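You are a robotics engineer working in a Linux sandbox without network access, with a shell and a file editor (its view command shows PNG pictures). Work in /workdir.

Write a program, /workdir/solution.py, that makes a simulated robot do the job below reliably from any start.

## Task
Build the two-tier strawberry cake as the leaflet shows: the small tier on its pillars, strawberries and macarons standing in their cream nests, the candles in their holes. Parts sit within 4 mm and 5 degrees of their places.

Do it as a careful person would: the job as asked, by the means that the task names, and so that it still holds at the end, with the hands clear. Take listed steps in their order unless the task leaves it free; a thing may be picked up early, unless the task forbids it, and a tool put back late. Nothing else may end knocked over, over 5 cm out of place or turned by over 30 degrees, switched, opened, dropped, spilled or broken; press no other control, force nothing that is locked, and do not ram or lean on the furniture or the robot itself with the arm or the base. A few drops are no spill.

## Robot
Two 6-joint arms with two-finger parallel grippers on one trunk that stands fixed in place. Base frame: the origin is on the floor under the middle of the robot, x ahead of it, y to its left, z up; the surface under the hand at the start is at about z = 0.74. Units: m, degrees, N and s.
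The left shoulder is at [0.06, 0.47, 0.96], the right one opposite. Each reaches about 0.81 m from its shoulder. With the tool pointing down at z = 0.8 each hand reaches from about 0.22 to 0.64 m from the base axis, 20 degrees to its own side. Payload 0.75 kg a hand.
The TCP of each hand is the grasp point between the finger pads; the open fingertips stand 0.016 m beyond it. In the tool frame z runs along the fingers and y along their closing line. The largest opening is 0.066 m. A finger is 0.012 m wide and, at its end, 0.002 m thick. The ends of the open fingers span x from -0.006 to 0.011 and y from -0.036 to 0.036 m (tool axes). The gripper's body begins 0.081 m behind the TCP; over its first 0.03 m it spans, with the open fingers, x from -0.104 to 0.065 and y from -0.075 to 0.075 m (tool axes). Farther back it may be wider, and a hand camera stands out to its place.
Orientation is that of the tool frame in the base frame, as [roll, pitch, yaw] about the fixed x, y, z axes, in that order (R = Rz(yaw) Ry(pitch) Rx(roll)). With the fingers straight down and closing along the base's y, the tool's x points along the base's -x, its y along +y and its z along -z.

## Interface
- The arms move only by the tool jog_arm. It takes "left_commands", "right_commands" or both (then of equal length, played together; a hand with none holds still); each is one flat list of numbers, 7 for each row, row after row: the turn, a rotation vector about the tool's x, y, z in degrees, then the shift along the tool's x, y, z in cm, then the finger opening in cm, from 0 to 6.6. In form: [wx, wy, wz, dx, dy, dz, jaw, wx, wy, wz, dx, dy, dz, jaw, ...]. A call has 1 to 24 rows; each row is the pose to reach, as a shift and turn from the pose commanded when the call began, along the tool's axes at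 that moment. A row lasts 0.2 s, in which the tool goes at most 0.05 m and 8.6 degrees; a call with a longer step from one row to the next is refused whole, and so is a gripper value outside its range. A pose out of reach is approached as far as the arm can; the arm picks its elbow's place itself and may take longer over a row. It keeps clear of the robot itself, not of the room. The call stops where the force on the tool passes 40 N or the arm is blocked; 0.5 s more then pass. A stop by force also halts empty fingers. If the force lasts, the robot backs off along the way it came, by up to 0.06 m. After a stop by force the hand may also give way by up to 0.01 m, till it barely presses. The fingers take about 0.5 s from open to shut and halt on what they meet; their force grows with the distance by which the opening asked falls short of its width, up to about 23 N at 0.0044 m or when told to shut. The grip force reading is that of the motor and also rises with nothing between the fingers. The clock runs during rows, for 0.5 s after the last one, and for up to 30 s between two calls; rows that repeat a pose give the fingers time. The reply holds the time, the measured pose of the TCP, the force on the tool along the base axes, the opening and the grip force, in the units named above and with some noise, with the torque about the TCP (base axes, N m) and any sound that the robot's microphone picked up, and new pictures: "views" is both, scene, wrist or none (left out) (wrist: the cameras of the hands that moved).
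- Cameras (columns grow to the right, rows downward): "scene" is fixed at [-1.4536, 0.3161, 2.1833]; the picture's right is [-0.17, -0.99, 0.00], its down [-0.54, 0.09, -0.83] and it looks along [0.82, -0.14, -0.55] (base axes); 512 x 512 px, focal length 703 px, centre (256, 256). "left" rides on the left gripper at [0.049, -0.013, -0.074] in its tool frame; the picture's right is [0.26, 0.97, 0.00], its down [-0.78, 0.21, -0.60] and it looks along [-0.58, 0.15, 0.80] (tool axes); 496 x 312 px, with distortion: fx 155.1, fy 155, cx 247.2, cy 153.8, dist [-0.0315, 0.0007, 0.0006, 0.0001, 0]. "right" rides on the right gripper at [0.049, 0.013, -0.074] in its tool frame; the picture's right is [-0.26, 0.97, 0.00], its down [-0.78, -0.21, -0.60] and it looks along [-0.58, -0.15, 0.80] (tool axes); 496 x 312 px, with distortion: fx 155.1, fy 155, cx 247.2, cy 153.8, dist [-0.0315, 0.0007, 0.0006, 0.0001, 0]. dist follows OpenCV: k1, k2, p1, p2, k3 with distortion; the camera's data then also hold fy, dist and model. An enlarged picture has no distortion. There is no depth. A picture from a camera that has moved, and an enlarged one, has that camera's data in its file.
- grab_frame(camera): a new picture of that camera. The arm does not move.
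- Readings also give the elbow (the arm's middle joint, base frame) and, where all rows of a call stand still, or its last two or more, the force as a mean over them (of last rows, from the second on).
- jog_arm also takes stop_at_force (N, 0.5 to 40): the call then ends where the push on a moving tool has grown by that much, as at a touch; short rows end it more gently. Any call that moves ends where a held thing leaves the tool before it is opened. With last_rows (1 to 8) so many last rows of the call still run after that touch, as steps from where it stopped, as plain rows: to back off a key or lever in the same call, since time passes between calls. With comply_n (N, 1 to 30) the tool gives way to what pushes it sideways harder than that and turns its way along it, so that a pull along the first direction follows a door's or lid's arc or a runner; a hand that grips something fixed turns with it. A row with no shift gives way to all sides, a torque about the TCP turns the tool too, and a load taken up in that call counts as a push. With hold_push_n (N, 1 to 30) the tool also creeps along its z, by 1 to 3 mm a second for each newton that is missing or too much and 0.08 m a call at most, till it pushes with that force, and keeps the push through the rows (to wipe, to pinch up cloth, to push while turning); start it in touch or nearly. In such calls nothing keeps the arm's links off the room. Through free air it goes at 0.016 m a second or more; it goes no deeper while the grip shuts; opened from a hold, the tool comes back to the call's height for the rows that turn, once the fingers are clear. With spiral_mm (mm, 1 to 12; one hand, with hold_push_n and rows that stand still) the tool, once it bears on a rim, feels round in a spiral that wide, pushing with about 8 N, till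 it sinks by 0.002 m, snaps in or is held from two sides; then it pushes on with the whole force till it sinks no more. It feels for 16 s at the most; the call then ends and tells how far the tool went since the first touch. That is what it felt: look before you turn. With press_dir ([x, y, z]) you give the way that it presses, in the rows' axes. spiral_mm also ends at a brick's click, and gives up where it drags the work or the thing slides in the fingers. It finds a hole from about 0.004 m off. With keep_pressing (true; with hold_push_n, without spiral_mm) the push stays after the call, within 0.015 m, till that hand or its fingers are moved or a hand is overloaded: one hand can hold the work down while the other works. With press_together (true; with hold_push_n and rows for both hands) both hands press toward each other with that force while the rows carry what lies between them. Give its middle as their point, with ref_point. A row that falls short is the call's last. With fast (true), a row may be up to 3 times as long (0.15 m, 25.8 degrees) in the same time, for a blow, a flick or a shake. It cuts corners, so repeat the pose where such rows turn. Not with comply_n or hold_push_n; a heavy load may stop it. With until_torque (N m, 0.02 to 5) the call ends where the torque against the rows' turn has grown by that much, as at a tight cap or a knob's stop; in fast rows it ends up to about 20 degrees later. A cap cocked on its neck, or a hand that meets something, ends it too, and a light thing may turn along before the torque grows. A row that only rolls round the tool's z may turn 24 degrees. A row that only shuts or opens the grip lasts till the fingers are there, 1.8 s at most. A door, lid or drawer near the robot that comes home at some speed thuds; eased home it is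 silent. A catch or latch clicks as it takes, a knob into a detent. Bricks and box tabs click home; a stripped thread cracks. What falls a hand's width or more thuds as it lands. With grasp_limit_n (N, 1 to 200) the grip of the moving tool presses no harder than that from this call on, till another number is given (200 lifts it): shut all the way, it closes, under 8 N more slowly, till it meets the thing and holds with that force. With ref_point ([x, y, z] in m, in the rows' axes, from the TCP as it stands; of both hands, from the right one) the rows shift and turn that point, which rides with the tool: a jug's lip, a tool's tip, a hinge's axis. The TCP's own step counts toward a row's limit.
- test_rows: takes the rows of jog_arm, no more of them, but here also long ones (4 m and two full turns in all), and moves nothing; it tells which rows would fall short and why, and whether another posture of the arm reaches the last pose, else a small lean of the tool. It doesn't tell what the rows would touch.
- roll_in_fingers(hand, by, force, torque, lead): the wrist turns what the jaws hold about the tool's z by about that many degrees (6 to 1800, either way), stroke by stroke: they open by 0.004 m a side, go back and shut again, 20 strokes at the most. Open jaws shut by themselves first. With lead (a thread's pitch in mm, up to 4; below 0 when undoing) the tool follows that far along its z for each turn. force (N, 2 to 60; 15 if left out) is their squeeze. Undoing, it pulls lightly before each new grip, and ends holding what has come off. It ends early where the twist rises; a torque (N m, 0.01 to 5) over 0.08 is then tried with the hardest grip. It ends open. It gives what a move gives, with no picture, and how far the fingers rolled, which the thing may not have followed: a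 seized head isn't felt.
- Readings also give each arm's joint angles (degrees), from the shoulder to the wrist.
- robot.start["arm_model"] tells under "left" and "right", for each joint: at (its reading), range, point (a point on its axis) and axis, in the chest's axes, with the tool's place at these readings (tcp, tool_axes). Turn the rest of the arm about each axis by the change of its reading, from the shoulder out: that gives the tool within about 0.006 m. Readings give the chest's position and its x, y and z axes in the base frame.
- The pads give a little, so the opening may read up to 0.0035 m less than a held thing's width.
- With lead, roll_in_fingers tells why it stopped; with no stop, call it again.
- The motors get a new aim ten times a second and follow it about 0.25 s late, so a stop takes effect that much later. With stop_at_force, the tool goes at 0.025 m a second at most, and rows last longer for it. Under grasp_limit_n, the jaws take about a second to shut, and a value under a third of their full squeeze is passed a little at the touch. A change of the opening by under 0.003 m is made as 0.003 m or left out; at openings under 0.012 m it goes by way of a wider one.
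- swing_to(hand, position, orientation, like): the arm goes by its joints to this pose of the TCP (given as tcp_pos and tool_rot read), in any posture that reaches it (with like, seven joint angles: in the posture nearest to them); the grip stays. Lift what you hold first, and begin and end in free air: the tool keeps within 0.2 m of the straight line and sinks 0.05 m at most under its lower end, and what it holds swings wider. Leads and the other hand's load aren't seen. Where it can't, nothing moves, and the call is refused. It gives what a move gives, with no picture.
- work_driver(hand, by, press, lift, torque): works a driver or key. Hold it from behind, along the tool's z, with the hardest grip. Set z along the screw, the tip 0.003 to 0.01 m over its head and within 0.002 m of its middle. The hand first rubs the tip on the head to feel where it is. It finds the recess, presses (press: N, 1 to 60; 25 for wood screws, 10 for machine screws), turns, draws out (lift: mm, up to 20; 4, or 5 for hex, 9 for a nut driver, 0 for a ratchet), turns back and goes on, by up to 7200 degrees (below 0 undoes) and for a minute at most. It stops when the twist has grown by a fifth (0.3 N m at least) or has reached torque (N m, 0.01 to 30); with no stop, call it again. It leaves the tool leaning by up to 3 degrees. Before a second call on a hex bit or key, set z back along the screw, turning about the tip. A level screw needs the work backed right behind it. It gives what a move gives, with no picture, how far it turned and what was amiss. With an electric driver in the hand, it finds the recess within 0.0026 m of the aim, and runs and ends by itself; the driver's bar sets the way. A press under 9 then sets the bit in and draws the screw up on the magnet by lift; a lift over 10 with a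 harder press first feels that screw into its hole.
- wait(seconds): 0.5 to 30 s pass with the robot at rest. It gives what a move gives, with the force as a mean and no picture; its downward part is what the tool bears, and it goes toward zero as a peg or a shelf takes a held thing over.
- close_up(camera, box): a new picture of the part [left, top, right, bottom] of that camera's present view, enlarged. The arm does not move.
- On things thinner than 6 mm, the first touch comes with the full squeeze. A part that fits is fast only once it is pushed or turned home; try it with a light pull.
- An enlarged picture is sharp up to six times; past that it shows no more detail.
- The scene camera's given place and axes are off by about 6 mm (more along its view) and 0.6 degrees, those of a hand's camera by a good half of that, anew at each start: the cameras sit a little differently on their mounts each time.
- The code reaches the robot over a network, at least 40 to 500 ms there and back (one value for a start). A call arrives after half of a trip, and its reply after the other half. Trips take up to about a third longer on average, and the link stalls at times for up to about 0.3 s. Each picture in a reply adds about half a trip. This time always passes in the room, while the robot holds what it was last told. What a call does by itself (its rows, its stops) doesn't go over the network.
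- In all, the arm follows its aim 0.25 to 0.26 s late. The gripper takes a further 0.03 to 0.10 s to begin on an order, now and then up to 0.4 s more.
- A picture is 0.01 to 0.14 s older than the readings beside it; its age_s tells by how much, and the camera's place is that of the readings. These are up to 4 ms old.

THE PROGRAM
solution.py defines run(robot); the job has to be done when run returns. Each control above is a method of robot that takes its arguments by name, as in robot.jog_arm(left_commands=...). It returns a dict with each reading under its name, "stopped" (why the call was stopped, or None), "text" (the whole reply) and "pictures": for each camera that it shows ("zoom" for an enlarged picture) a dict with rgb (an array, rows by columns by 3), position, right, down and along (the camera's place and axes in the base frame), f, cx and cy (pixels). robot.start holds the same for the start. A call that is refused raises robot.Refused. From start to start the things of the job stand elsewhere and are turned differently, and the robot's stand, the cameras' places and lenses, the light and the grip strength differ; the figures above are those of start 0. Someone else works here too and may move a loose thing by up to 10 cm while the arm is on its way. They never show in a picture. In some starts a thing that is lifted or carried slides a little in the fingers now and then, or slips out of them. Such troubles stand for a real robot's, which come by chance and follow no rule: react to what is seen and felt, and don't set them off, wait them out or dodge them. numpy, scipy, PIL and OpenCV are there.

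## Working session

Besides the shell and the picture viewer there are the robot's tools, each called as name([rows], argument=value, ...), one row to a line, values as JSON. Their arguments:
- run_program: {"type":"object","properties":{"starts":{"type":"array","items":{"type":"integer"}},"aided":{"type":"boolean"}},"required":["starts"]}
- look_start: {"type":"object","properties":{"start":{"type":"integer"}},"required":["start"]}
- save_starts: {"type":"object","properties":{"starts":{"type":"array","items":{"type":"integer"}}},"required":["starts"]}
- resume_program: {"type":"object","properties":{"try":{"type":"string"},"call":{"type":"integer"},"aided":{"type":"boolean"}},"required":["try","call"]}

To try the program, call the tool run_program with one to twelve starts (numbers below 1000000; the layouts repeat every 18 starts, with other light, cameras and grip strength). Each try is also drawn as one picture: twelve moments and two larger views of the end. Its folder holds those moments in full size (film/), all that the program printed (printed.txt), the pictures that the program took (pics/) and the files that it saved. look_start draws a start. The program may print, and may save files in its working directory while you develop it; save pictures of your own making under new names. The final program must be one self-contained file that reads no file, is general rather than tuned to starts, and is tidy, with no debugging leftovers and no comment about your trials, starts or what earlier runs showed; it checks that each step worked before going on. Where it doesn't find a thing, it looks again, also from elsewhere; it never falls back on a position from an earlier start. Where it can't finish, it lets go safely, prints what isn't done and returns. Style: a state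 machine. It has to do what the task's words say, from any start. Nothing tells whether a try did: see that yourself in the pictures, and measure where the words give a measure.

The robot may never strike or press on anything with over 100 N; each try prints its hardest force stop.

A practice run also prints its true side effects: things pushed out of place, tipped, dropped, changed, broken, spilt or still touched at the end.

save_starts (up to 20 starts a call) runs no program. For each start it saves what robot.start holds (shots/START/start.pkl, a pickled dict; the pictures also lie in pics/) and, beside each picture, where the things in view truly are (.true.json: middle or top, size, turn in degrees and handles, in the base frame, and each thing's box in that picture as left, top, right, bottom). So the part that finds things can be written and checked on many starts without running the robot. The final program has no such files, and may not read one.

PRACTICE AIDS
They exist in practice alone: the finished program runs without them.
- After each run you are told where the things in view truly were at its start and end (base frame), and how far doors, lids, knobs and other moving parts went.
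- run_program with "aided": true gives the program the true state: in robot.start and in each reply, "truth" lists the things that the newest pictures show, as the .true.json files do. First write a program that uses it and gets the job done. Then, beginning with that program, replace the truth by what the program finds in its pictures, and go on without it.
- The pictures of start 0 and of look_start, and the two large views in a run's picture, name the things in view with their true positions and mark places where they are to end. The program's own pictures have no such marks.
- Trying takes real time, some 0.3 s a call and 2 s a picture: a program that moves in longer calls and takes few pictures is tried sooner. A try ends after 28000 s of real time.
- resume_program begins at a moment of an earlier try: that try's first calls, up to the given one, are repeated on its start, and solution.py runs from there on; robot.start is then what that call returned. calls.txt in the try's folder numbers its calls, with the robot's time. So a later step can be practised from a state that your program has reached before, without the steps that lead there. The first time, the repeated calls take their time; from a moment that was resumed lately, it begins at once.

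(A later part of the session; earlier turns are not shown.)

```bash
cd /workdir; cat src/10_*.py src/20_*.py
```

```text
import copy
from collections import Counter
from contextlib import contextmanager
from itertools import product

import cv2
import numpy as np
from scipy import ndimage
from scipy.optimize import least_squares
from scipy.spatial.transform import Rotation

X, Y, Z = np.eye(3)
MM = 0.001


class Trouble(Exception):
    """A step did not work; the state machine decides how to go on."""


# ---------------------------------------------------------------------------
# Poses (4 x 4 matrices; metres and degrees; most helpers work on stacks)
# ---------------------------------------------------------------------------

def norm(v):
    return np.sqrt(np.einsum('...i,...i', v, v))


def unit(v):
    return v / np.maximum(norm(v), 1e-12)[..., None]


def pose(rotation=np.eye(3), position=np.zeros(3)):
    rotation, position = np.asarray(rotation, float), np.asarray(position, float)
    T = np.zeros(np.broadcast_shapes(rotation.shape[:-2], position.shape[:-1]) + (4, 4))
    T[..., :3, :3], T[..., :3, 3], T[..., 3, 3] = rotation, position, 1
    return T


def shift(position):
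    return pose(position=position)


def turn(axis, degrees):
    """Turn about the x, y or z axis (axis = 0, 1, 2)."""
    angle = np.radians(degrees)
    i, j = (axis + 1) % 3, (axis + 2) % 3
    T = np.zeros(np.shape(angle) + (4, 4))
    T[..., axis, axis] = T[..., 3, 3] = 1
    T[..., i, i] = T[..., j, j] = np.cos(angle)
    T[..., j, i], T[..., i, j] = np.sin(angle), -np.sin(angle)
    return T


def invert(T):
    back = np.swapaxes(T[..., :3, :3], -1, -2)
    return pose(back, -(back @ T[..., :3, 3:])[..., 0])


def apply(T, points):
    """Points [n, 3] carried by each of the poses T: [..., n, 3]."""
    return np.asarray(points, float) @ np.swapaxes(T[..., :3, :3], -1, -2) + T[..., None, :3, 3]


def place_of(T):
    return T[..., :3, 3]


def axis_of(T):
    return T[..., :3, 2]


def nudge(x):
    """Pose from a shift in mm and a rotation vector in degrees."""
    x = np.asarray(x, float)
    return pose(Rotation.from_rotvec(x[..., 3:], degrees=True).as_matrix(), x[..., :3] * MM)


def as_nudge(T):
    turned = Rotation.from_matrix(T[..., :3, :3]).as_rotvec(degrees=True)
    return np.concatenate([place_of(T) / MM, turned], -1)


def blend(A, B, t):
    """Poses on the straight way from A to B."""
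    return A @ nudge(np.multiply.outer(t, as_nudge(invert(A) @ B)))


def frame_along(axis, position=np.zeros(3)):
    """A frame whose z is the axis and whose y is level."""
    axis = unit(np.asarray(axis, float))
    side = np.cross(Z, axis)
    side = unit(np.where(norm(side)[..., None] < 1e-6, Y, side))
    return pose(np.stack([np.cross(side, axis), side, axis], -1), position)


def angle_between(a, b):
    return np.degrees(np.arccos(np.clip(np.sum(unit(a) * unit(b), -1), -1, 1)))


def heading(v):
    return np.degrees(np.arctan2(v[..., 1], v[..., 0]))


def circle(count, start=0.0):
    angle = np.radians(start) + np.arange(count) * 2 * np.pi / count
    return np.stack([np.cos(angle), np.sin(angle), 0 * angle], -1)


def combinations(*choices):
    return [c.ravel() for c in np.meshgrid(*choices, indexing='ij')]


def lattice(low, high, cell):
    return np.stack(np.meshgrid(*[np.arange(a, b + cell / 2, cell) for a, b in zip(low, high)], indexing='ij'), -1)


def as_spheres(points, radius=0.0):
    return np.concatenate([points, np.full(points.shape[:-1] + (1,), radius)], -1)


def ease(t):
    return t * t * (3 - 2 * t)
# ---------------------------------------------------------------------------
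# The arms: kinematics, and motion that makes up for sag and joint friction
# ---------------------------------------------------------------------------

UPPER_ARM = np.array([0.0595, 0, 0.3])
FOREARM = 0.3
WRIST_TO_TCP = 0.1998
JOINT_LOW = np.array([-120, -70, 25, -165, 9, -167.0])
JOINT_HIGH = np.array([120, 66, 160, 165, 120, 167.0])
PARK = np.array([0, -35, 110, 0, 85, 0.0])
OPEN = 0.066
SAG = np.array([0, 0.18, 0.22, 1.1, 0.6, 0])             # degrees per N m of weight
FRICTION = np.array([0.28, 0.66, 0.3, 0.1, 0.1, 0.1])   # half the dead band, degrees
RUN_UP = np.array([0.6, 1.1, 0.6, 0.4, 0.6, 0.4])       # a detour long enough to free every joint


class Arm:
    """One arm. Poses and joints are true ones: the readings plus calibrated offsets."""

    def __init__(self, robot, name):
        self.robot, self.name = robot, name
        self.side = 1 if name == 'left' else -1
        self.shoulder = np.array([0.06, 0.47 * self.side, 0.96])
        self.offsets = np.zeros(6)
        self.load = 0.0                         # kg that hang at the TCP
        self.held = self.grip = None            # the thing in the fingers and its pose in the tool frame
        self.take(robot.start)
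        self.stated_mount = invert(self.read_pose) @ camera_pose(robot.start['pictures'][name])
        self.mount = self.stated_mount
        self.lens = robot.start['pictures'][name]
        self.white = np.full(3, 190.0)          # how this camera sees white
        self.jaw = self.width
        self.bias = np.zeros(6)                 # what the model of the sag misses
        self.forget_aim()

    # Kinematics

    def links(self, q):
        """The frames of the six joints and of the tool."""
        q, s = np.asarray(q, float), self.side
        steps = [shift(self.shoulder) @ turn(2, -s * q[..., 0]), turn(1, q[..., 1]),
                 shift(UPPER_ARM) @ turn(1, q[..., 2]), shift(FOREARM * Z) @ turn(2, -s * q[..., 3]),
                 turn(1, q[..., 4]), turn(2, -s * q[..., 5]), shift(WRIST_TO_TCP * Z)]
        frames = steps[:1]
        for step in steps[1:]:
            frames.append(frames[-1] @ step)
        return frames

    def forward(self, q):
        return self.links(q)[-1]

    def solve(self, T):
        """Joint angles for tool poses; nan where the arm is too short."""
        s, upper = self.side, norm(UPPER_ARM)
        wrist = place_of(T) - WRIST_TO_TCP * axis_of(T) - self.shoulder
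        cosine = (norm(wrist) ** 2 - upper ** 2 - FOREARM ** 2) / (2 * upper * FOREARM)
        bend = np.arccos(np.where(np.abs(cosine) <= 1, cosine, np.nan))
        kink = np.arctan2(UPPER_ARM[0], UPPER_ARM[2])
        lean = (np.arctan2(norm(wrist[..., :2]), wrist[..., 2]) - kink
                - np.arctan2(FOREARM * np.sin(bend), upper + FOREARM * np.cos(bend)))
        M = invert(turn(2, heading(wrist)) @ turn(1, np.degrees(lean + bend + kink))) @ T
        return np.degrees(np.stack([
            -s * np.arctan2(wrist[..., 1], wrist[..., 0]), lean, bend + kink,
            -s * np.arctan2(M[..., 1, 2], M[..., 0, 2]), np.arccos(np.clip(M[..., 2, 2], -1, 1)),
            -s * np.arctan2(M[..., 2, 1], -M[..., 2, 0])], -1))

    def within_limits(self, q, slack=0.0):
        read = q - self.offsets
        return np.all((read > JOINT_LOW - slack) & (read < JOINT_HIGH + slack), -1)

    def weight_torques(self, q):
        frames = self.links(q)
        masses = [(1, 0.8, 0.65 * UPPER_ARM), (2, 0.32, 0.105 * Z), (3, 0.41, -0.06 * Z), (4, 0.12, 0.045 * Z),
                  (5, 0.55, [-0.01, 0, 0.11]), (6, self.load, 0 * Z)]
        torques = np.zeros(np.shape(q))
        for j in range(1, 6):
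            axis = frames[j][..., :3, 1] if j in (1, 2, 4) else -self.side * axis_of(frames[j])
            for link, mass, at in masses:
                if link >= j:
                    lever = place_of(frames[link] @ shift(at)) - place_of(frames[j])
                    torques[..., j] += np.sum(np.cross(lever, -9.81 * mass * Z) * axis, -1)
        return torques

    @property
    def q(self):
        return self.read_q + self.offsets

    @property
    def tool(self):
        return self.forward(self.q)

    # Talking to the robot

    def take(self, reply):
        """Keep a reply's readings. The joint angles come rounded; the tool's place refines them."""
        turned = Rotation.from_euler('xyz', reply[self.name + '_tool_rot'], degrees=True)
        self.read_pose = pose(turned.as_matrix(), reply[self.name + '_tcp_pos'])
        self.width = reply[self.name + '_gripper_width']
        self.read_q = np.delete(np.array(reply[self.name + '_joint angles'], float), 2)
        self.refine(self.read_pose, turn_weight=1)

    def refine(self, tool, turn_weight):
        weights = np.repeat([1.0, turn_weight], 3)
        here = invert(self.forward(self.read_q))
        slopes = as_nudge(here @ self.forward(self.read_q + 0.01 * np.eye(6))).T / 0.01 * weights[:, None]
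        miss = as_nudge(here @ tool) * weights
        self.read_q = self.read_q + np.linalg.solve(slopes.T @ slopes + np.eye(6), slopes.T @ miss)

    def lead(self, read_q):
        """How far the aims must lead the joints to hold them there without the help of friction."""
        return self.bias - SAG * self.weight_torques(read_q)

    def resting_aim(self):
        """The aim with which the arm neither pushes nor pulls."""
        return self.read_q + self.lead(self.read_q)

    def forget_aim(self):
        """The robot has set its own aim (at the start or at a stop): take it to be where the arm is."""
        self.aim = self.resting_aim()
        self.aim_known = False
        self.sense = np.zeros(6)                # which way each joint was last pulled against its friction

    def renew_aim(self):
        """In free air: give the robot an absolute aim, since rows only count from the last one."""
        aim = self.resting_aim()
        T = self.forward(aim)
        angles = Rotation.from_matrix(T[:3, :3]).as_euler('xyz', degrees=True)
        try:
            self.take(self.robot.swing_to(hand=self.name, position=place_of(T).tolist(),
                                          orientation=angles.tolist(), like=np.insert(aim, 2, 0).tolist()))
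        except self.robot.Refused:
            return
        self.aim, self.aim_known = aim, True

    def aims_along(self, path):
        """Aims for a path of true joint angles; they lead each joint by its friction band while it moves."""
        path = np.vstack([path, path[-1]]) - self.offsets
        speed = np.diff(path[:-1], axis=0)
        direction = np.clip(30 * speed / np.maximum(np.abs(speed).max(0), 1e-9), -1, 1)
        direction = np.vstack([direction[:1] / 2, direction, direction[-1:]]) * (np.abs(speed).sum(0) > 0.12)
        self.sense = direction[-1]
        return path + self.lead(path) + FRICTION * direction

    def joints_along(self, tools):
        path = self.solve(tools)
        if not self.within_limits(path, slack=3.5).all() or np.abs(np.diff(path, axis=0)).max() > 25:
            raise Trouble(f'the {self.name} arm cannot follow that line')
        return path

    def follow(self, path, **options):
        follow({self: path}, **options)

    def swing(self, goal):
        """Move straight in joint space."""
        way = self.forward(np.linspace(self.q, goal, 21))
        steps = as_nudge(invert(way[:-1]) @ way[1:])
        rows = max(norm(steps[:, :3]).max() * 20 / 45, norm(steps[:, 3:]).max() * 20 / 11,
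                   np.abs(goal - self.q).max() / 11)
        self.follow(self.q + np.outer(ease(np.linspace(0, 1, int(rows) + 5)), goal - self.q), learn=0.1, fast=True)

    def glide(self, goal, speed=0.04):
        """Move the tool along a straight line."""
        self.follow(self.joints_along(blend(self.tool, goal, soft_shares(self.tool, goal, speed))))

    def miss(self, goal, point=np.zeros(3)):
        return (apply(goal, [point]) - apply(self.tool, [point]))[0]

    def is_primed(self, onward):
        """Whether the joints would take the tool straight on, with none of them left behind by its friction."""
        step = self.solve(shift(0.02 * onward) @ self.tool) - self.q
        lag = np.clip(step, -FRICTION * (1 + self.sense), FRICTION * (1 - self.sense))
        return norm(self.miss(self.forward(self.q + lag))) < 1.2 * MM

    def settle(self, goal, onward=-Z, point=np.zeros(3), within=0.7 * MM):
        """Come to a pose again and again, every joint the way it will go on, till a point of the tool is in line."""
        q = self.solve(goal)
        run_up = np.where(self.solve(shift(10 * MM * onward) @ goal) > q, -RUN_UP, RUN_UP)
        for learn in (0.8, 0.6, 0.5, 0.4, 0.3, 0.3):
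            if norm(np.cross(self.miss(goal, point), onward)) < within and self.is_primed(onward):
                return
            self.follow(np.vstack([np.linspace(self.q, q + run_up, 4),
                                   q + np.outer(np.linspace(1, 0, 9)[1:] ** 1.6, run_up)]), learn=learn)
            within += 0.05 * MM

    def advance(self, step):
        """Shift the aim and nothing else; returns how far the tool fell short of that step."""
        before = self.tool
        shares = ease(np.linspace(0, 1, int(np.sqrt(3 * norm(step) / MM)) + 2))
        path = self.solve(shift(np.outer(np.append(shares[1:], 1), step)) @ before) - self.q
        if not self.within_limits(path + self.q, slack=4).all():
            raise Trouble(f'the {self.name} arm is at the end of its reach')
        sag = self.lead(self.read_q + path) - self.lead(self.read_q)
        send({self: self.aim + path + sag})
        return norm(step) - (place_of(self.tool) - place_of(before)) @ unit(step)

    def set_jaw(self, opening, force=None):
        self.jaw = opening
        send({self: [self.aim] * 3}, **({} if force is None else {'grasp_limit_n': force}))

    def look(self, box=(0, 0, 496, 312)):
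        """An enlarged picture, with the true pose of the camera."""
        picture = self.robot.close_up(camera=self.name, box=[int(b) for b in box])['pictures']['zoom']
        self.refine(camera_pose(picture) @ invert(self.stated_mount), turn_weight=10)
        return View(picture, self)

    def look_at(self, target, radius):
        """A picture that just holds a ball of that radius."""
        camera, lens = self.tool @ self.mount, self.lens
        seen = apply(invert(camera) @ frame_along(target - place_of(camera), target), radius * circle(12))
        flat = seen[:, :2] / np.maximum(seen[:, 2:], 0.02)
        flat /= 1 - lens.get('dist', [0])[0] * np.sum(flat ** 2, 1, keepdims=True)
        pixels, frame = flat * lens['f'] + [lens['cx'], lens['cy']], np.array(lens['rgb'].shape[1::-1])
        size = frame * np.clip((np.ptp(pixels, axis=0) / frame).max(), 1 / 6, 1)
        corner = np.clip((pixels.min(0) + pixels.max(0) - size) / 2, 0, frame - size)
        return self.look([*corner, *(corner + size)])


def soft_shares(start, goal, speed):
    """How far along a straight move each row is, with a soft start and end."""
    step = as_nudge(invert(start) @ goal)
    rows = max(norm(step[:3]) * MM / speed / 0.2, norm(step[3:]) / 3, np.sqrt(3 * norm(step[:3])))
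    return ease(np.linspace(0, 1, int(rows) + 3))


def send(aims, **options):
    """Play each arm's joint aims as rows, together; raises Trouble where the robot ends the call early."""
    arms, aims = list(aims), list(np.stack(list(aims.values()), 1))
    robot, aim = arms[0].robot, np.array([arm.aim for arm in arms])

    def tools(joints):
        return np.array([arm.forward(q) for arm, q in zip(arms, joints)])

    while aims:
        rows, begin = [], tools(aim)
        while aims and len(rows) < 24:
            steps = as_nudge(invert(tools(aim)) @ tools(aims[0]))
            size = max(norm(steps[:, :3]).max() / 47, norm(steps[:, 3:]).max() / 8.2) / (3 if options.get('fast') else 1)
            aim = aims.pop(0) if size <= 1 else aim + (aims[0] - aim) / np.ceil(size + 0.1)
            row = as_nudge(invert(begin) @ tools(aim))
            rows.append(np.column_stack([row[:, 3:], row[:, :3] / 10, [min(arm.jaw * 100, 6.6) for arm in arms]]))
        commands = {arm.name + '_commands': own.ravel().tolist() for arm, own in zip(arms, np.swapaxes(rows, 0, 1))}
        try:
            reply = robot.jog_arm(**commands, **options)
            fault = reply['stopped'] or ('out of reach' in reply['text'] and 'out of reach')
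        except robot.Refused as refusal:
            reply, fault = None, f'refused ({refusal})'
        for arm, own in zip(arms, aim):
            arm.aim = own
            if reply:
                arm.take(reply)
            if fault:
                arm.forget_aim()
        if fault:
            raise Trouble(f'a move ended early: {fault}')


def follow(paths, learn=0.25, **options):
    """Move arms through true joint angles, beginning at the present ones. The last miss refines their models."""
    send({arm: arm.aims_along(path) for arm, path in paths.items()}, **options)
    for arm, path in paths.items():
        arm.bias += learn * (np.abs(arm.sense) > 0.3) * np.clip(path[-1] - arm.q, -0.8, 0.8)


def camera_pose(picture):
    u, _, v = np.linalg.svd(np.stack([picture['right'], picture['down'], picture['along']], 1))
    return pose(u @ v, picture['position'])
```

```bash
cd /workdir; cat src/30_*.py src/40_*.py
```

```text
# ---------------------------------------------------------------------------
# Pictures, colours, and fitting known shapes to the edges in pictures
# ---------------------------------------------------------------------------

STEP = np.array([1, 2, 3, 3, 2, 0, -2, -3, -3, -2, -1]) / 11     # filters along a line, in half pixels
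BESIDE = np.array([1, 0, 1, 0, 1] + [0] * 10)


def ramp(x, low, high):
    return np.clip((x - low) / (high - low), 0, 1)


class Tones:
    """Colours (1 = the white of the cream) and how much they look like each material, from 0 to 1."""

    def __init__(self, rgb):
        total = rgb.sum(-1) + 0.05
        self.red, self.blue = (rgb[..., 0] - rgb[..., 1]) / total, (rgb[..., 2] - rgb[..., 1]) / total
        self.light = total / 3

    def icing(self):
        return ramp(self.red + self.blue, 0, 0.13) * ramp(self.red, 0.32, 0.2) * ramp(self.light, 0.2, 0.4)

    def cream(self):
        return ramp(self.red + self.blue, 0.13, 0) * ramp(self.light, 0.2, 0.4)

    def hole(self):
        return ramp(self.light, 1.1, 0.2)

    def board(self):
        return ramp(self.red + self.blue, -0.03, -0.25)

    def berry(self):
        green = self.light * (1 - self.red - self.blue)
        return ramp(self.red + self.blue / 2, 0.08, 0.22) * ramp(green, 0.75, 0.45) * ramp(self.light, 0.04, 0.12)

    def macaron(self):
        return ramp(-self.red - self.blue / 3, -0.01, 0.09) * ramp(self.blue, -0.3, -0.22) * ramp(self.light, 0.1, 0.25)

    def white(self):
        return ramp(np.hypot(self.red, self.blue), 0.09, 0.02) * ramp(self.light, 0.3, 0.55)

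    def wood(self):
        return (ramp(np.abs(self.red + 0.8 * self.blue), 0.05, 0.02) * ramp(np.abs(self.blue + 0.085), 0.07, 0.045)
                * ramp(self.light, 0.17, 0.27))

    def candle(self):
        return ramp(self.blue - self.red, 0.03, 0.17) * ramp(self.light, 0.3, 0.5)


class View:
    """A picture without distortion, the true pose of its camera, and the part that nothing hides."""

    def __init__(self, picture, arm, opening=None):
        self.arm, self.read_q = arm, arm.read_q
        self.camera = arm.tool @ arm.mount
        self.f, self.centre = picture['f'], np.array([picture['cx'], picture['cy']])
        self.rgb = cv2.GaussianBlur(picture['rgb'].astype(np.float32), (0, 0), 0.7) / arm.white.astype(np.float32)
        self.clear = np.zeros(self.rgb.shape[:2], np.uint8)
        self.clear[2:-2, 2:-2] = 1
        for finger in finger_points(opening or arm.width):
            self.hide(apply(arm.tool, finger))

    def project(self, points, camera=None):
        """Pixels of points [..., 3], and their depths."""
        camera = self.camera if camera is None else camera
        seen = (points - place_of(camera)) @ camera[:3, :3]
        depth = seen[..., 2]
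        return self.centre + self.f * seen[..., :2] / np.maximum(depth, 1e-4)[..., None], depth

    def cover(self, points, margin=2):
        """The pixels that the hull of some points covers."""
        mask = np.zeros_like(self.clear)
        pixels, depth = self.project(points)
        if np.sum(depth > 0.004) > 2:
            hull = cv2.convexHull(np.clip(pixels[depth > 0.004], -2e4, 2e4).astype(np.int32))
            cv2.fillConvexPoly(mask, hull, 1)
            cv2.polylines(mask, [hull], True, 1, int(2 * margin) + 1)
        return mask > 0

    def hide(self, points, margin=1.2 * MM):
        distance = max(np.median(norm(points - place_of(self.camera))), 0.09)
        self.clear = self.clear * ~self.cover(points, 2 + margin * self.f / distance)

    def sample(self, image, pixels):
        flat = np.clip(np.nan_to_num(pixels.reshape(-1, 2)) - 0.5, -9, 9999).astype(np.float32)
        grid = np.pad(flat, ((0, -len(flat) % 512 + 512), (0, 0))).reshape(-1, 512, 2)
        values = cv2.remap(image, grid, None, cv2.INTER_LINEAR).reshape((-1,) + image.shape[2:])
        return values[:len(flat)].reshape(pixels.shape[:-1] + image.shape[2:])

    def read(self, material, points):
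        """How much the points look like a material, and which of them are in plain view."""
        return self.read_image(material(Tones(self.rgb)), points)

    def read_image(self, image, points):
        pixels, depth = self.project(points)
        return self.sample(np.float32(image), pixels), (self.sample(self.clear, pixels) > 0) & (depth > 0.02)

    def shows(self, points):
        return self.read_image(self.clear, points)[1]


def vote(views, material, points, least=2):
    """How much the points look like a material, as a mean over the views that show them."""
    total, count = np.zeros((2,) + points.shape[:-1], np.float32)
    for view in views:
        likeness, shown = view.read(material, points)
        total += likeness * shown
        count += shown
    return total / np.maximum(count, least)


def edge_equations(view, shape, frame, local, reach, floor):
    """Seek a shape's outline within reach of where its pose, local to a frame, puts it.

    Returns, for each edge found, its offset in mm and how a nudge of the frame changes that offset,
    and the number of outline points in plain view.
    """
    T = frame @ local
    camera = invert(T) @ view.camera
    points, normals, kinds = shape.outline(place_of(camera))
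    pixels, depth = view.project(points, camera)
    shown = (depth > 0.02) & (view.sample(view.clear, pixels) > 0) & (apply(T, points)[:, 2] > floor)
    points, normals, kinds, pixels, depth = (a[shown] for a in (points, normals, kinds, pixels, depth))
    if len(points) < 6:
        return np.zeros(0), np.zeros((0, 6)), len(points)
    slant = (normals @ camera[:3, :3])[:, :2]
    gain = view.f * MM / depth / norm(slant)                    # pixels for a mm along the normal
    span = int(np.clip(reach * np.median(gain), 2, 70))
    steps = np.arange(-span - 3, span + 3.01, 0.5)
    line = pixels[:, None] + steps[:, None] * unit(slant)[:, None]
    colours = view.sample(view.rgb, line)
    profile = np.choose(kinds[:, None], [material(Tones(colours)) for material in shape.materials])
    if shape.shaded:
        inside, outside = (ndimage.correlate1d(profile, side / 3) for side in (BESIDE, BESIDE[::-1]))
        drop = norm(ndimage.correlate1d(colours, STEP, axis=1)) / (colours.mean(-1) + 0.35)
        strength = np.sqrt(np.minimum(drop, 0.6)) * (0.15 + inside) * (1.15 - 0.85 * outside) * (drop > 0.07) / 1.1
    else:
        strength = drop = ndimage.correlate1d(profile, STEP)
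    strength = strength * (drop == ndimage.maximum_filter1d(drop, 3)) * (np.abs(steps) <= span)
    strength *= ndimage.minimum_filter1d(view.sample(view.clear, line), 7)
    peaks = strength * (1 - 0.4 * np.abs(steps) / span)
    best = np.clip(np.argmax(peaks, 1), 1, len(steps) - 2)
    before, peak, after = (drop[np.arange(len(best)), best + k] for k in (-1, 0, 1))
    found = strength[np.arange(len(best)), best] > (0.1 if shape.shaded else 0.2)
    offsets = (steps[best] + 0.25 * (before - after) / np.minimum(before - 2 * peak + after, -1e-6)) / gain
    points, normals = apply(local, points), normals @ local[:3, :3].T
    slopes = np.hstack([normals, np.cross(points, normals) / MM * np.pi / 180])
    return offsets[found], slopes[found], len(points)


class Fit:
    """The pose of a shape that best explains the edges in some views.

    freedom: how far (mm, degrees) the pose may be from the guess, along and about the axes of a frame;
    if none is given, they are the base's axes, drawn through the shape's middle.
    Each view may be off by a little by itself (slop), and may show the shape a little too thick or too thin.
    """

    def __init__(self, shape, guess, views, freedom, reach=5.0, floor=0.0, slop=(0.6, 0.2), frame=None):
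        frame = shift(apply(guess, [shape.middle])[0]) if frame is None else frame
        local = invert(frame) @ guess
        grains = [norm(place_of(view.camera) - place_of(frame)) / view.f / MM for view in views]   # mm a pixel
        stiffness = np.concatenate([freedom] + [[*np.repeat(slop, 3), 0.12 + 0.2 * grain] for grain in grains]) ** -2.0
        x = np.zeros(len(stiffness))
        own = x[6:].reshape(-1, 7)
        self.shown, self.matched = np.zeros((2, len(views)))
        for reach in np.geomspace(reach, min(reach, 0.9), 6):
            edges = [edge_equations(view, shape, frame @ nudge(off[:6]), local, reach, floor)
                     for view, off in zip(views, own)]
            step = np.zeros(len(x))
            for _ in range(4):
                H, g = np.diag(stiffness), -stiffness * x
                for k, (offsets, slopes, self.shown[k]) in enumerate(edges):
                    J = np.zeros((len(slopes), len(x)))
                    J[:, :6] = J[:, 7 * k + 6:7 * k + 12] = slopes
                    J[:, 7 * k + 12] = 1
                    left, noise = offsets - own[k, 6] - J @ step, 0.12 + 0.3 * grains[k]
                    weights = min(1, 30 / max(len(left), 1)) / (noise ** 2 * (1 + (left / (noise + reach / 5)) ** 2))
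                    H, g = H + J.T * weights @ J, g + J.T * weights @ (offsets - own[k, 6])
                    self.matched[k] = np.sum(np.abs(left) < 2.5 * noise)
                step = np.linalg.solve(H, g)
            x += step
            frame = frame @ nudge(step[:6])
        self.pose, self.moved = frame @ local, norm(x[:3]) * MM
        self.covariance = np.linalg.inv(H)[:6, :6]
        self.support = self.matched.sum() / max(self.shown.sum(), 10)
# ---------------------------------------------------------------------------
# The shapes of the hand and of the cake's parts (written in mm)
# ---------------------------------------------------------------------------

TABLE = 0.74
CAKE_HEIGHT, CAKE_RADIUS, BOARD_RADIUS = 0.076, 0.1089, 0.13
NEST_HEIGHT, BOARD_HEIGHT = 0.007, 0.008
HOLES = turn(2, 45 + 90 * np.arange(4)) @ shift(0.04293 * X)
ROUND_NESTS = turn(2, 45 + 90 * np.arange(4)) @ shift(0.085 * X)
SQUARE_NESTS = turn(2, 90 * np.arange(4)) @ shift(0.088 * X)
CANDLE_HOLES = turn(2, 90 + 72 * np.arange(5)) @ shift(0.042 * X)
FINGER = np.array([  # z, x from, x to, y from, y to (from the gripping face)
    [16, -1, 9, 0, 2], [-2, -8, 12, 0, 10], [-20, -15, 16, 3, 18.5], [-35, -22, 23, 3, 23], [-50, -30, 30, 3, 23],
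    [-72, -22, 22, 0, 23]]) * MM


def finger_points(opening, count=23):
    """Points along the four long edges of each finger, in the tool frame."""
    z = np.linspace(FINGER[-1, 0], FINGER[0, 0], count)
    x0, x1, y0, y1 = (np.interp(z, FINGER[::-1, 0], FINGER[::-1, k]) for k in range(1, 5))
    edges = np.vstack([np.stack([x, y + opening / 2, z], 1) for x in (x0, x1) for y in (y0, y1)])
    return edges, edges * [1, -1, 1]


def tube_outline(centres, tangents, radius, eye):
    normals = unit(np.cross(tangents, centres - eye))
    return np.vstack([centres + radius * normals, centres - radius * normals]), np.vstack([normals, -normals])


def rim_outline(centre, radius, count, eye, far_side=False):
    outward = circle(count, 3)
    points = centre + radius * outward
    normals = unit(np.cross(np.cross(Z, outward), points - eye))
    normals *= np.sign(np.sum(normals * outward, 1))[:, None]
    keep = (np.sum((eye - points) * outward, 1) < -0.005) | (not far_side)
    return points[keep], normals[keep]


def hull_outline(body, eye):
    """Points 1.5 mm apart along the silhouette of a convex body, and the normals of the planes that touch it there."""
    middle = body.mean(0)
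    seen = (body - eye) @ frame_along(middle - eye)[:3, :3]
    corners = body[cv2.convexHull(np.float32(seen[:, :2] / seen[:, 2:]), returnPoints=False)[:, 0]]
    corners = np.vstack([corners, corners[0]])
    along = np.append(0, np.cumsum(norm(np.diff(unit(corners - eye), axis=0)))) * norm(middle - eye)
    index = np.interp(np.arange(0, along[-1], 1.5 * MM), along, np.arange(len(corners)))
    first = index.astype(int)
    points = corners[first] + (index - first)[:, None] * (corners[first + 1] - corners[first])
    return points, unit(np.cross(corners[first + 1] - eye, corners[first] - eye))


def round_nest_outline(centre, eye):
    return tube_outline(centre + 3.5 * MM * Z + 17.96 * MM * circle(24), np.cross(Z, circle(24)), 3.33 * MM, eye)


def join_outlines(*groups):
    pieces = [(*piece, np.full(len(piece[0]), kind)) for kind, group in enumerate(groups) for piece in group]
    return [np.concatenate(column) for column in zip(*pieces)]


class Solid:
    """A body turned about z, made of convex pieces. Each is a list of (radius, z) from its foot up."""
    cell, border = 0.5 * MM, 0.04
    shaded = False          # its colour fades toward its outline, so any sharp change of colour counts as an edge

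    def __init__(self, *pieces, materials=()):
        self.pieces, self.materials = [np.array(piece) * MM for piece in pieces], materials
        profile = np.vstack(self.pieces)
        self.radius, self.foot, self.top = profile[:, 0].max(), profile[:, 1].min(), profile[:, 1].max()
        self.middle = (self.foot + self.top) / 2 * Z
        self.size = np.hypot(self.radius, (self.top - self.foot) / 2)
        self.corner = np.array([0, self.foot - self.border])
        r, z = np.meshgrid(np.arange(0, self.radius + self.border, self.cell),
                           np.arange(self.corner[1], self.top + self.border, self.cell), indexing='ij')
        inside = r <= self.radius_at(z)
        self.field = (ndimage.distance_transform_edt(~inside) - ndimage.distance_transform_edt(inside)) * self.cell
        self.rings = [np.vstack([r * circle(48) + z * Z for r, z in piece]) for piece in self.pieces]
        levels = np.linspace(self.foot, self.top, int((self.top - self.foot) / 0.007) + 2)
        self.skin = np.vstack([self.radius_at(z) * circle(8) + z * Z for z in levels])

    def radius_at(self, z):
        return np.max([np.interp(z, piece[:, 1], piece[:, 0], -1, -1) for piece in self.pieces], 0)

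    def distance(self, points):
        cells = (np.stack([norm(points[..., :2]), points[..., 2]], -1) - self.corner) / self.cell
        near = np.clip(np.round(cells), 0, np.array(self.field.shape) - 1).astype(int)
        return self.field[near[..., 0], near[..., 1]] + np.maximum(norm(cells - near) - 1, 0) * self.cell

    def outline(self, eye):
        """Points of the silhouette, the normals of the planes that touch it there, and their materials."""
        hulls, groups = [hull_outline(rings, eye) for rings in self.rings[:len(self.materials)]], []
        for points, normals in hulls:
            free = np.all([((points - eye) @ sides.T).max(1) > -0.05 * MM for _, sides in hulls], 0)
            groups.append([(points[free], normals[free])])
        return join_outlines(*groups)


class Block:
    def __init__(self, low, high):
        self.middle, self.half = np.add(low, high) / 2 * MM, np.subtract(high, low) / 2 * MM
        self.size = norm(self.half)
        self.skin = self.middle + self.half * np.stack(combinations(*[(-1, 1)] * 3), 1)

    def distance(self, points):
        beyond = np.abs(points - self.middle) - self.half
        return norm(np.maximum(beyond, 0)) + np.minimum(beyond.max(-1), 0)

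    def spheres(self, radius):
        """Centres and radii of spheres that stand in for the block."""
        spans = np.maximum(self.half - 0.85 * radius * MM, 0)
        lines = [np.linspace(-span, span, int(np.ceil(2 * span / (1.3 * radius * MM))) + 1) for span in spans]
        return as_spheres(self.middle + np.stack(combinations(*lines), 1), radius * MM)


class LargeTier(Solid):
    """Its origin is the middle of its top; x points at a square nest."""
    name, rim = 'large tier', BOARD_RADIUS * circle(60)

    def __init__(self):
        super().__init__([(130, -76), (130, -66)], [(117, -66), (117, -56)], [(110, -56), (110, 0)],
                         materials=(Tones.cream, Tones.hole, Tones.icing))

    def distance(self, points):
        radius, angle = norm(points[..., :2]), np.radians((heading(points) + 22.5) % 45 - 22.5)
        beside_nest = np.hypot(radius * np.cos(angle) - 0.0865, radius * np.sin(angle)) - 0.023
        nests = np.hypot(np.maximum(beside_nest, 0), np.maximum(np.abs(points[..., 2]) - NEST_HEIGHT, 0))
        return np.minimum(super().distance(points), nests)

    def outline(self, eye):
        cream = [round_nest_outline(centre, eye) for centre in place_of(ROUND_NESTS)]
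        spread = np.linspace(-0.65, 0.65, 6)[:, None]
        for nest in SQUARE_NESTS:
            for out, along in ((13.27 * X, 15.06 * Y), (15.06 * Y, 13.27 * X)):
                for sign in (1, -1):
                    centres = apply(nest, (sign * out + spread * along + 3.5 * Z) * MM)
                    cream.append(tube_outline(centres, nest[:3, :3] @ along, 3.2 * MM, eye))
        holes = [rim_outline(centre - 1.3 * MM * Z, 7.31 * MM, 24, eye) for centre in place_of(HOLES)]
        return join_outlines(cream, holes, [rim_outline(-0.5 * MM * Z, CAKE_RADIUS, 120, eye, far_side=True)])


class SmallTier(Solid):
    """Its origin is the middle of its top; x points at a handle and y at a candle's hole."""
    name, rack, turns = 'small tier', None, turn(2, [0])
    handles = [Block((78.5, -13.6, -50.5), (84, 13.6, -25)), Block((-84, -13.6, -50.5), (-78.5, 13.6, -25)),
               Block((-84, -14, -51), (84, 14, -48))]

    def __init__(self):
        super().__init__([(54.5, -42), (54.5, 0)], [(67, -51), (67, -48)], [(61, -48), (61, -42)], [(55, -61), (55, -51)],
                         [(21.5, 0), (21.5, 7)], materials=(Tones.icing, Tones.cream, Tones.hole, Tones.white))
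        self.size = 0.09
        self.icing = np.vstack([r * circle(72) + z * Z for r, z in ((54, -0.5), (54.7, -2), (54.7, -42))]) * MM
        self.skin = np.vstack([self.skin] + [handle.skin for handle in self.handles])
        self.rim = np.vstack([self.radius * circle(32), self.handles[2].skin, 0.084 * circle(2)])

    def distance(self, points):
        return np.min([super().distance(points)] + [handle.distance(points) for handle in self.handles], 0)

    def outline(self, eye):
        points, normals = hull_outline(self.icing, eye)
        upper = np.flatnonzero(points[:, 2] > -0.036)[::3]
        icing = [(points[upper], normals[upper])]
        points, normals = rim_outline(-50 * MM * Z, 66 * MM, 70, eye)
        near = (points[:, :2] @ eye[:2] > self.radius ** 2) & (np.abs(points[:, 1]) > 0.028)
        plate = [(points[near], normals[near])]
        if unit(eye)[2] > 0.4:
            holes = [rim_outline(centre - 1.6 * MM * Z, 3.0 * MM, 12, eye) for centre in place_of(CANDLE_HOLES)]
            return join_outlines(icing, [round_nest_outline(np.zeros(3), eye)], holes, plate)
        handles = [hull_outline(handle.skin, eye) for handle in self.handles[:2] if handle.middle @ eye > 0.01]
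        return join_outlines(icing, [], [], plate + handles)


class Part(Solid):
    """A small part. At the start it may stand in a rack: home is then its origin's height and its axis' tilt."""
    shaded = True
    turns = turn(2, np.arange(0, 360, 7.5))     # the turns that leave it as it was

    def __init__(self, name, pieces, materials, count, home, tilts, rack=None, flips=False):
        super().__init__(*pieces, materials=materials)
        self.name, self.count, self.home, self.tilt = name, count, TABLE + home[0] * MM, home[1]
        self.flips = flips                      # it is the same either way up
        self.rack = rack and Solid([(rack[0], 0), (rack[0], rack[1])])
        rests = np.concatenate([turn(2, np.arange(0, 360, 60 if tilt else 360)) @ turn(1, tilt) for tilt in tilts])
        rests = rests @ shift(-self.middle)     # the ways in which it can stand or lie on the table
        self.rests = shift(-np.outer(apply(rests, np.vstack(self.rings))[..., 2].min(1), Z)) @ rests


LARGE_TIER, SMALL_TIER = LargeTier(), SmallTier()
STRAWBERRY = Part('strawberry', [[(12.2, 1), (14.6, 5), (15.7, 9), (16, 13), (15.3, 17), (14, 21), (12.3, 25), (10.2, 29),
                                  (7.5, 33), (5, 36), (1.8, 38.3)], [(11, 0), (11, 1)]], [Tones.berry], 5,
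                  home=(0, 0), tilts=(0, 115))
PILLAR = Part('pillar', [[(7, 0), (7, 104)]], [Tones.white], 4, home=(6, 0), tilts=(90,), rack=(36, 24), flips=True)
MACARON = Part('macaron', [[(3, -10), (10, -9.5), (16, -8.2), (17.7, -6), (18, -4.4), (18, 4.4), (17.7, 6), (16, 8.2),
                            (10, 9.5), (3, 10)]], [Tones.macaron], 4, home=(24, 90), tilts=(0,), rack=(38, 12), flips=True)
CANDLE = Part('candle', [[(3.8, 9), (3.8, 58), (1, 63)], [(7, 0), (7, 9)], [(2.5, -16), (2.5, 0)]],
              [Tones.candle, Tones.white], 5, home=(24, 0), tilts=(93,), rack=(32, 24))
ROBOT_BODY = [Block((-400, -620, 0), (175, 620, 835)), Block((-100, 380, 800), (170, 560, 1020)),
              Block((-100, -560, 800), (170, -380, 1020))]
HAND = np.vstack([Block((-25, -75, -97), (25, 75, -72)).spheres(15), Block((25, -22, -105), (65, 22, -72)).spheres(16),
                  Block((-108, -25, -135), (20, 25, -95)).spheres(24), Block((-28, -28, -225), (28, 28, -130)).spheres(34)])


def finger_spheres():
    rows = []
    for z in np.array([15, 12, 9, 5, 0, -6, -13, -21, -30, -41, -53, -64]) * MM:
        x0, x1, y0, y1 = (np.interp(z, FINGER[::-1, 0], FINGER[::-1, k]) for k in range(1, 5))
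        radius = (y1 - y0) / 2
        rows += [(x, side * (y0 + radius), z, radius) for x in np.linspace(x0 + radius, x1 - radius, 3) for side in (1, -1)]
    return np.array(rows)


FINGERS = finger_spheres()
```

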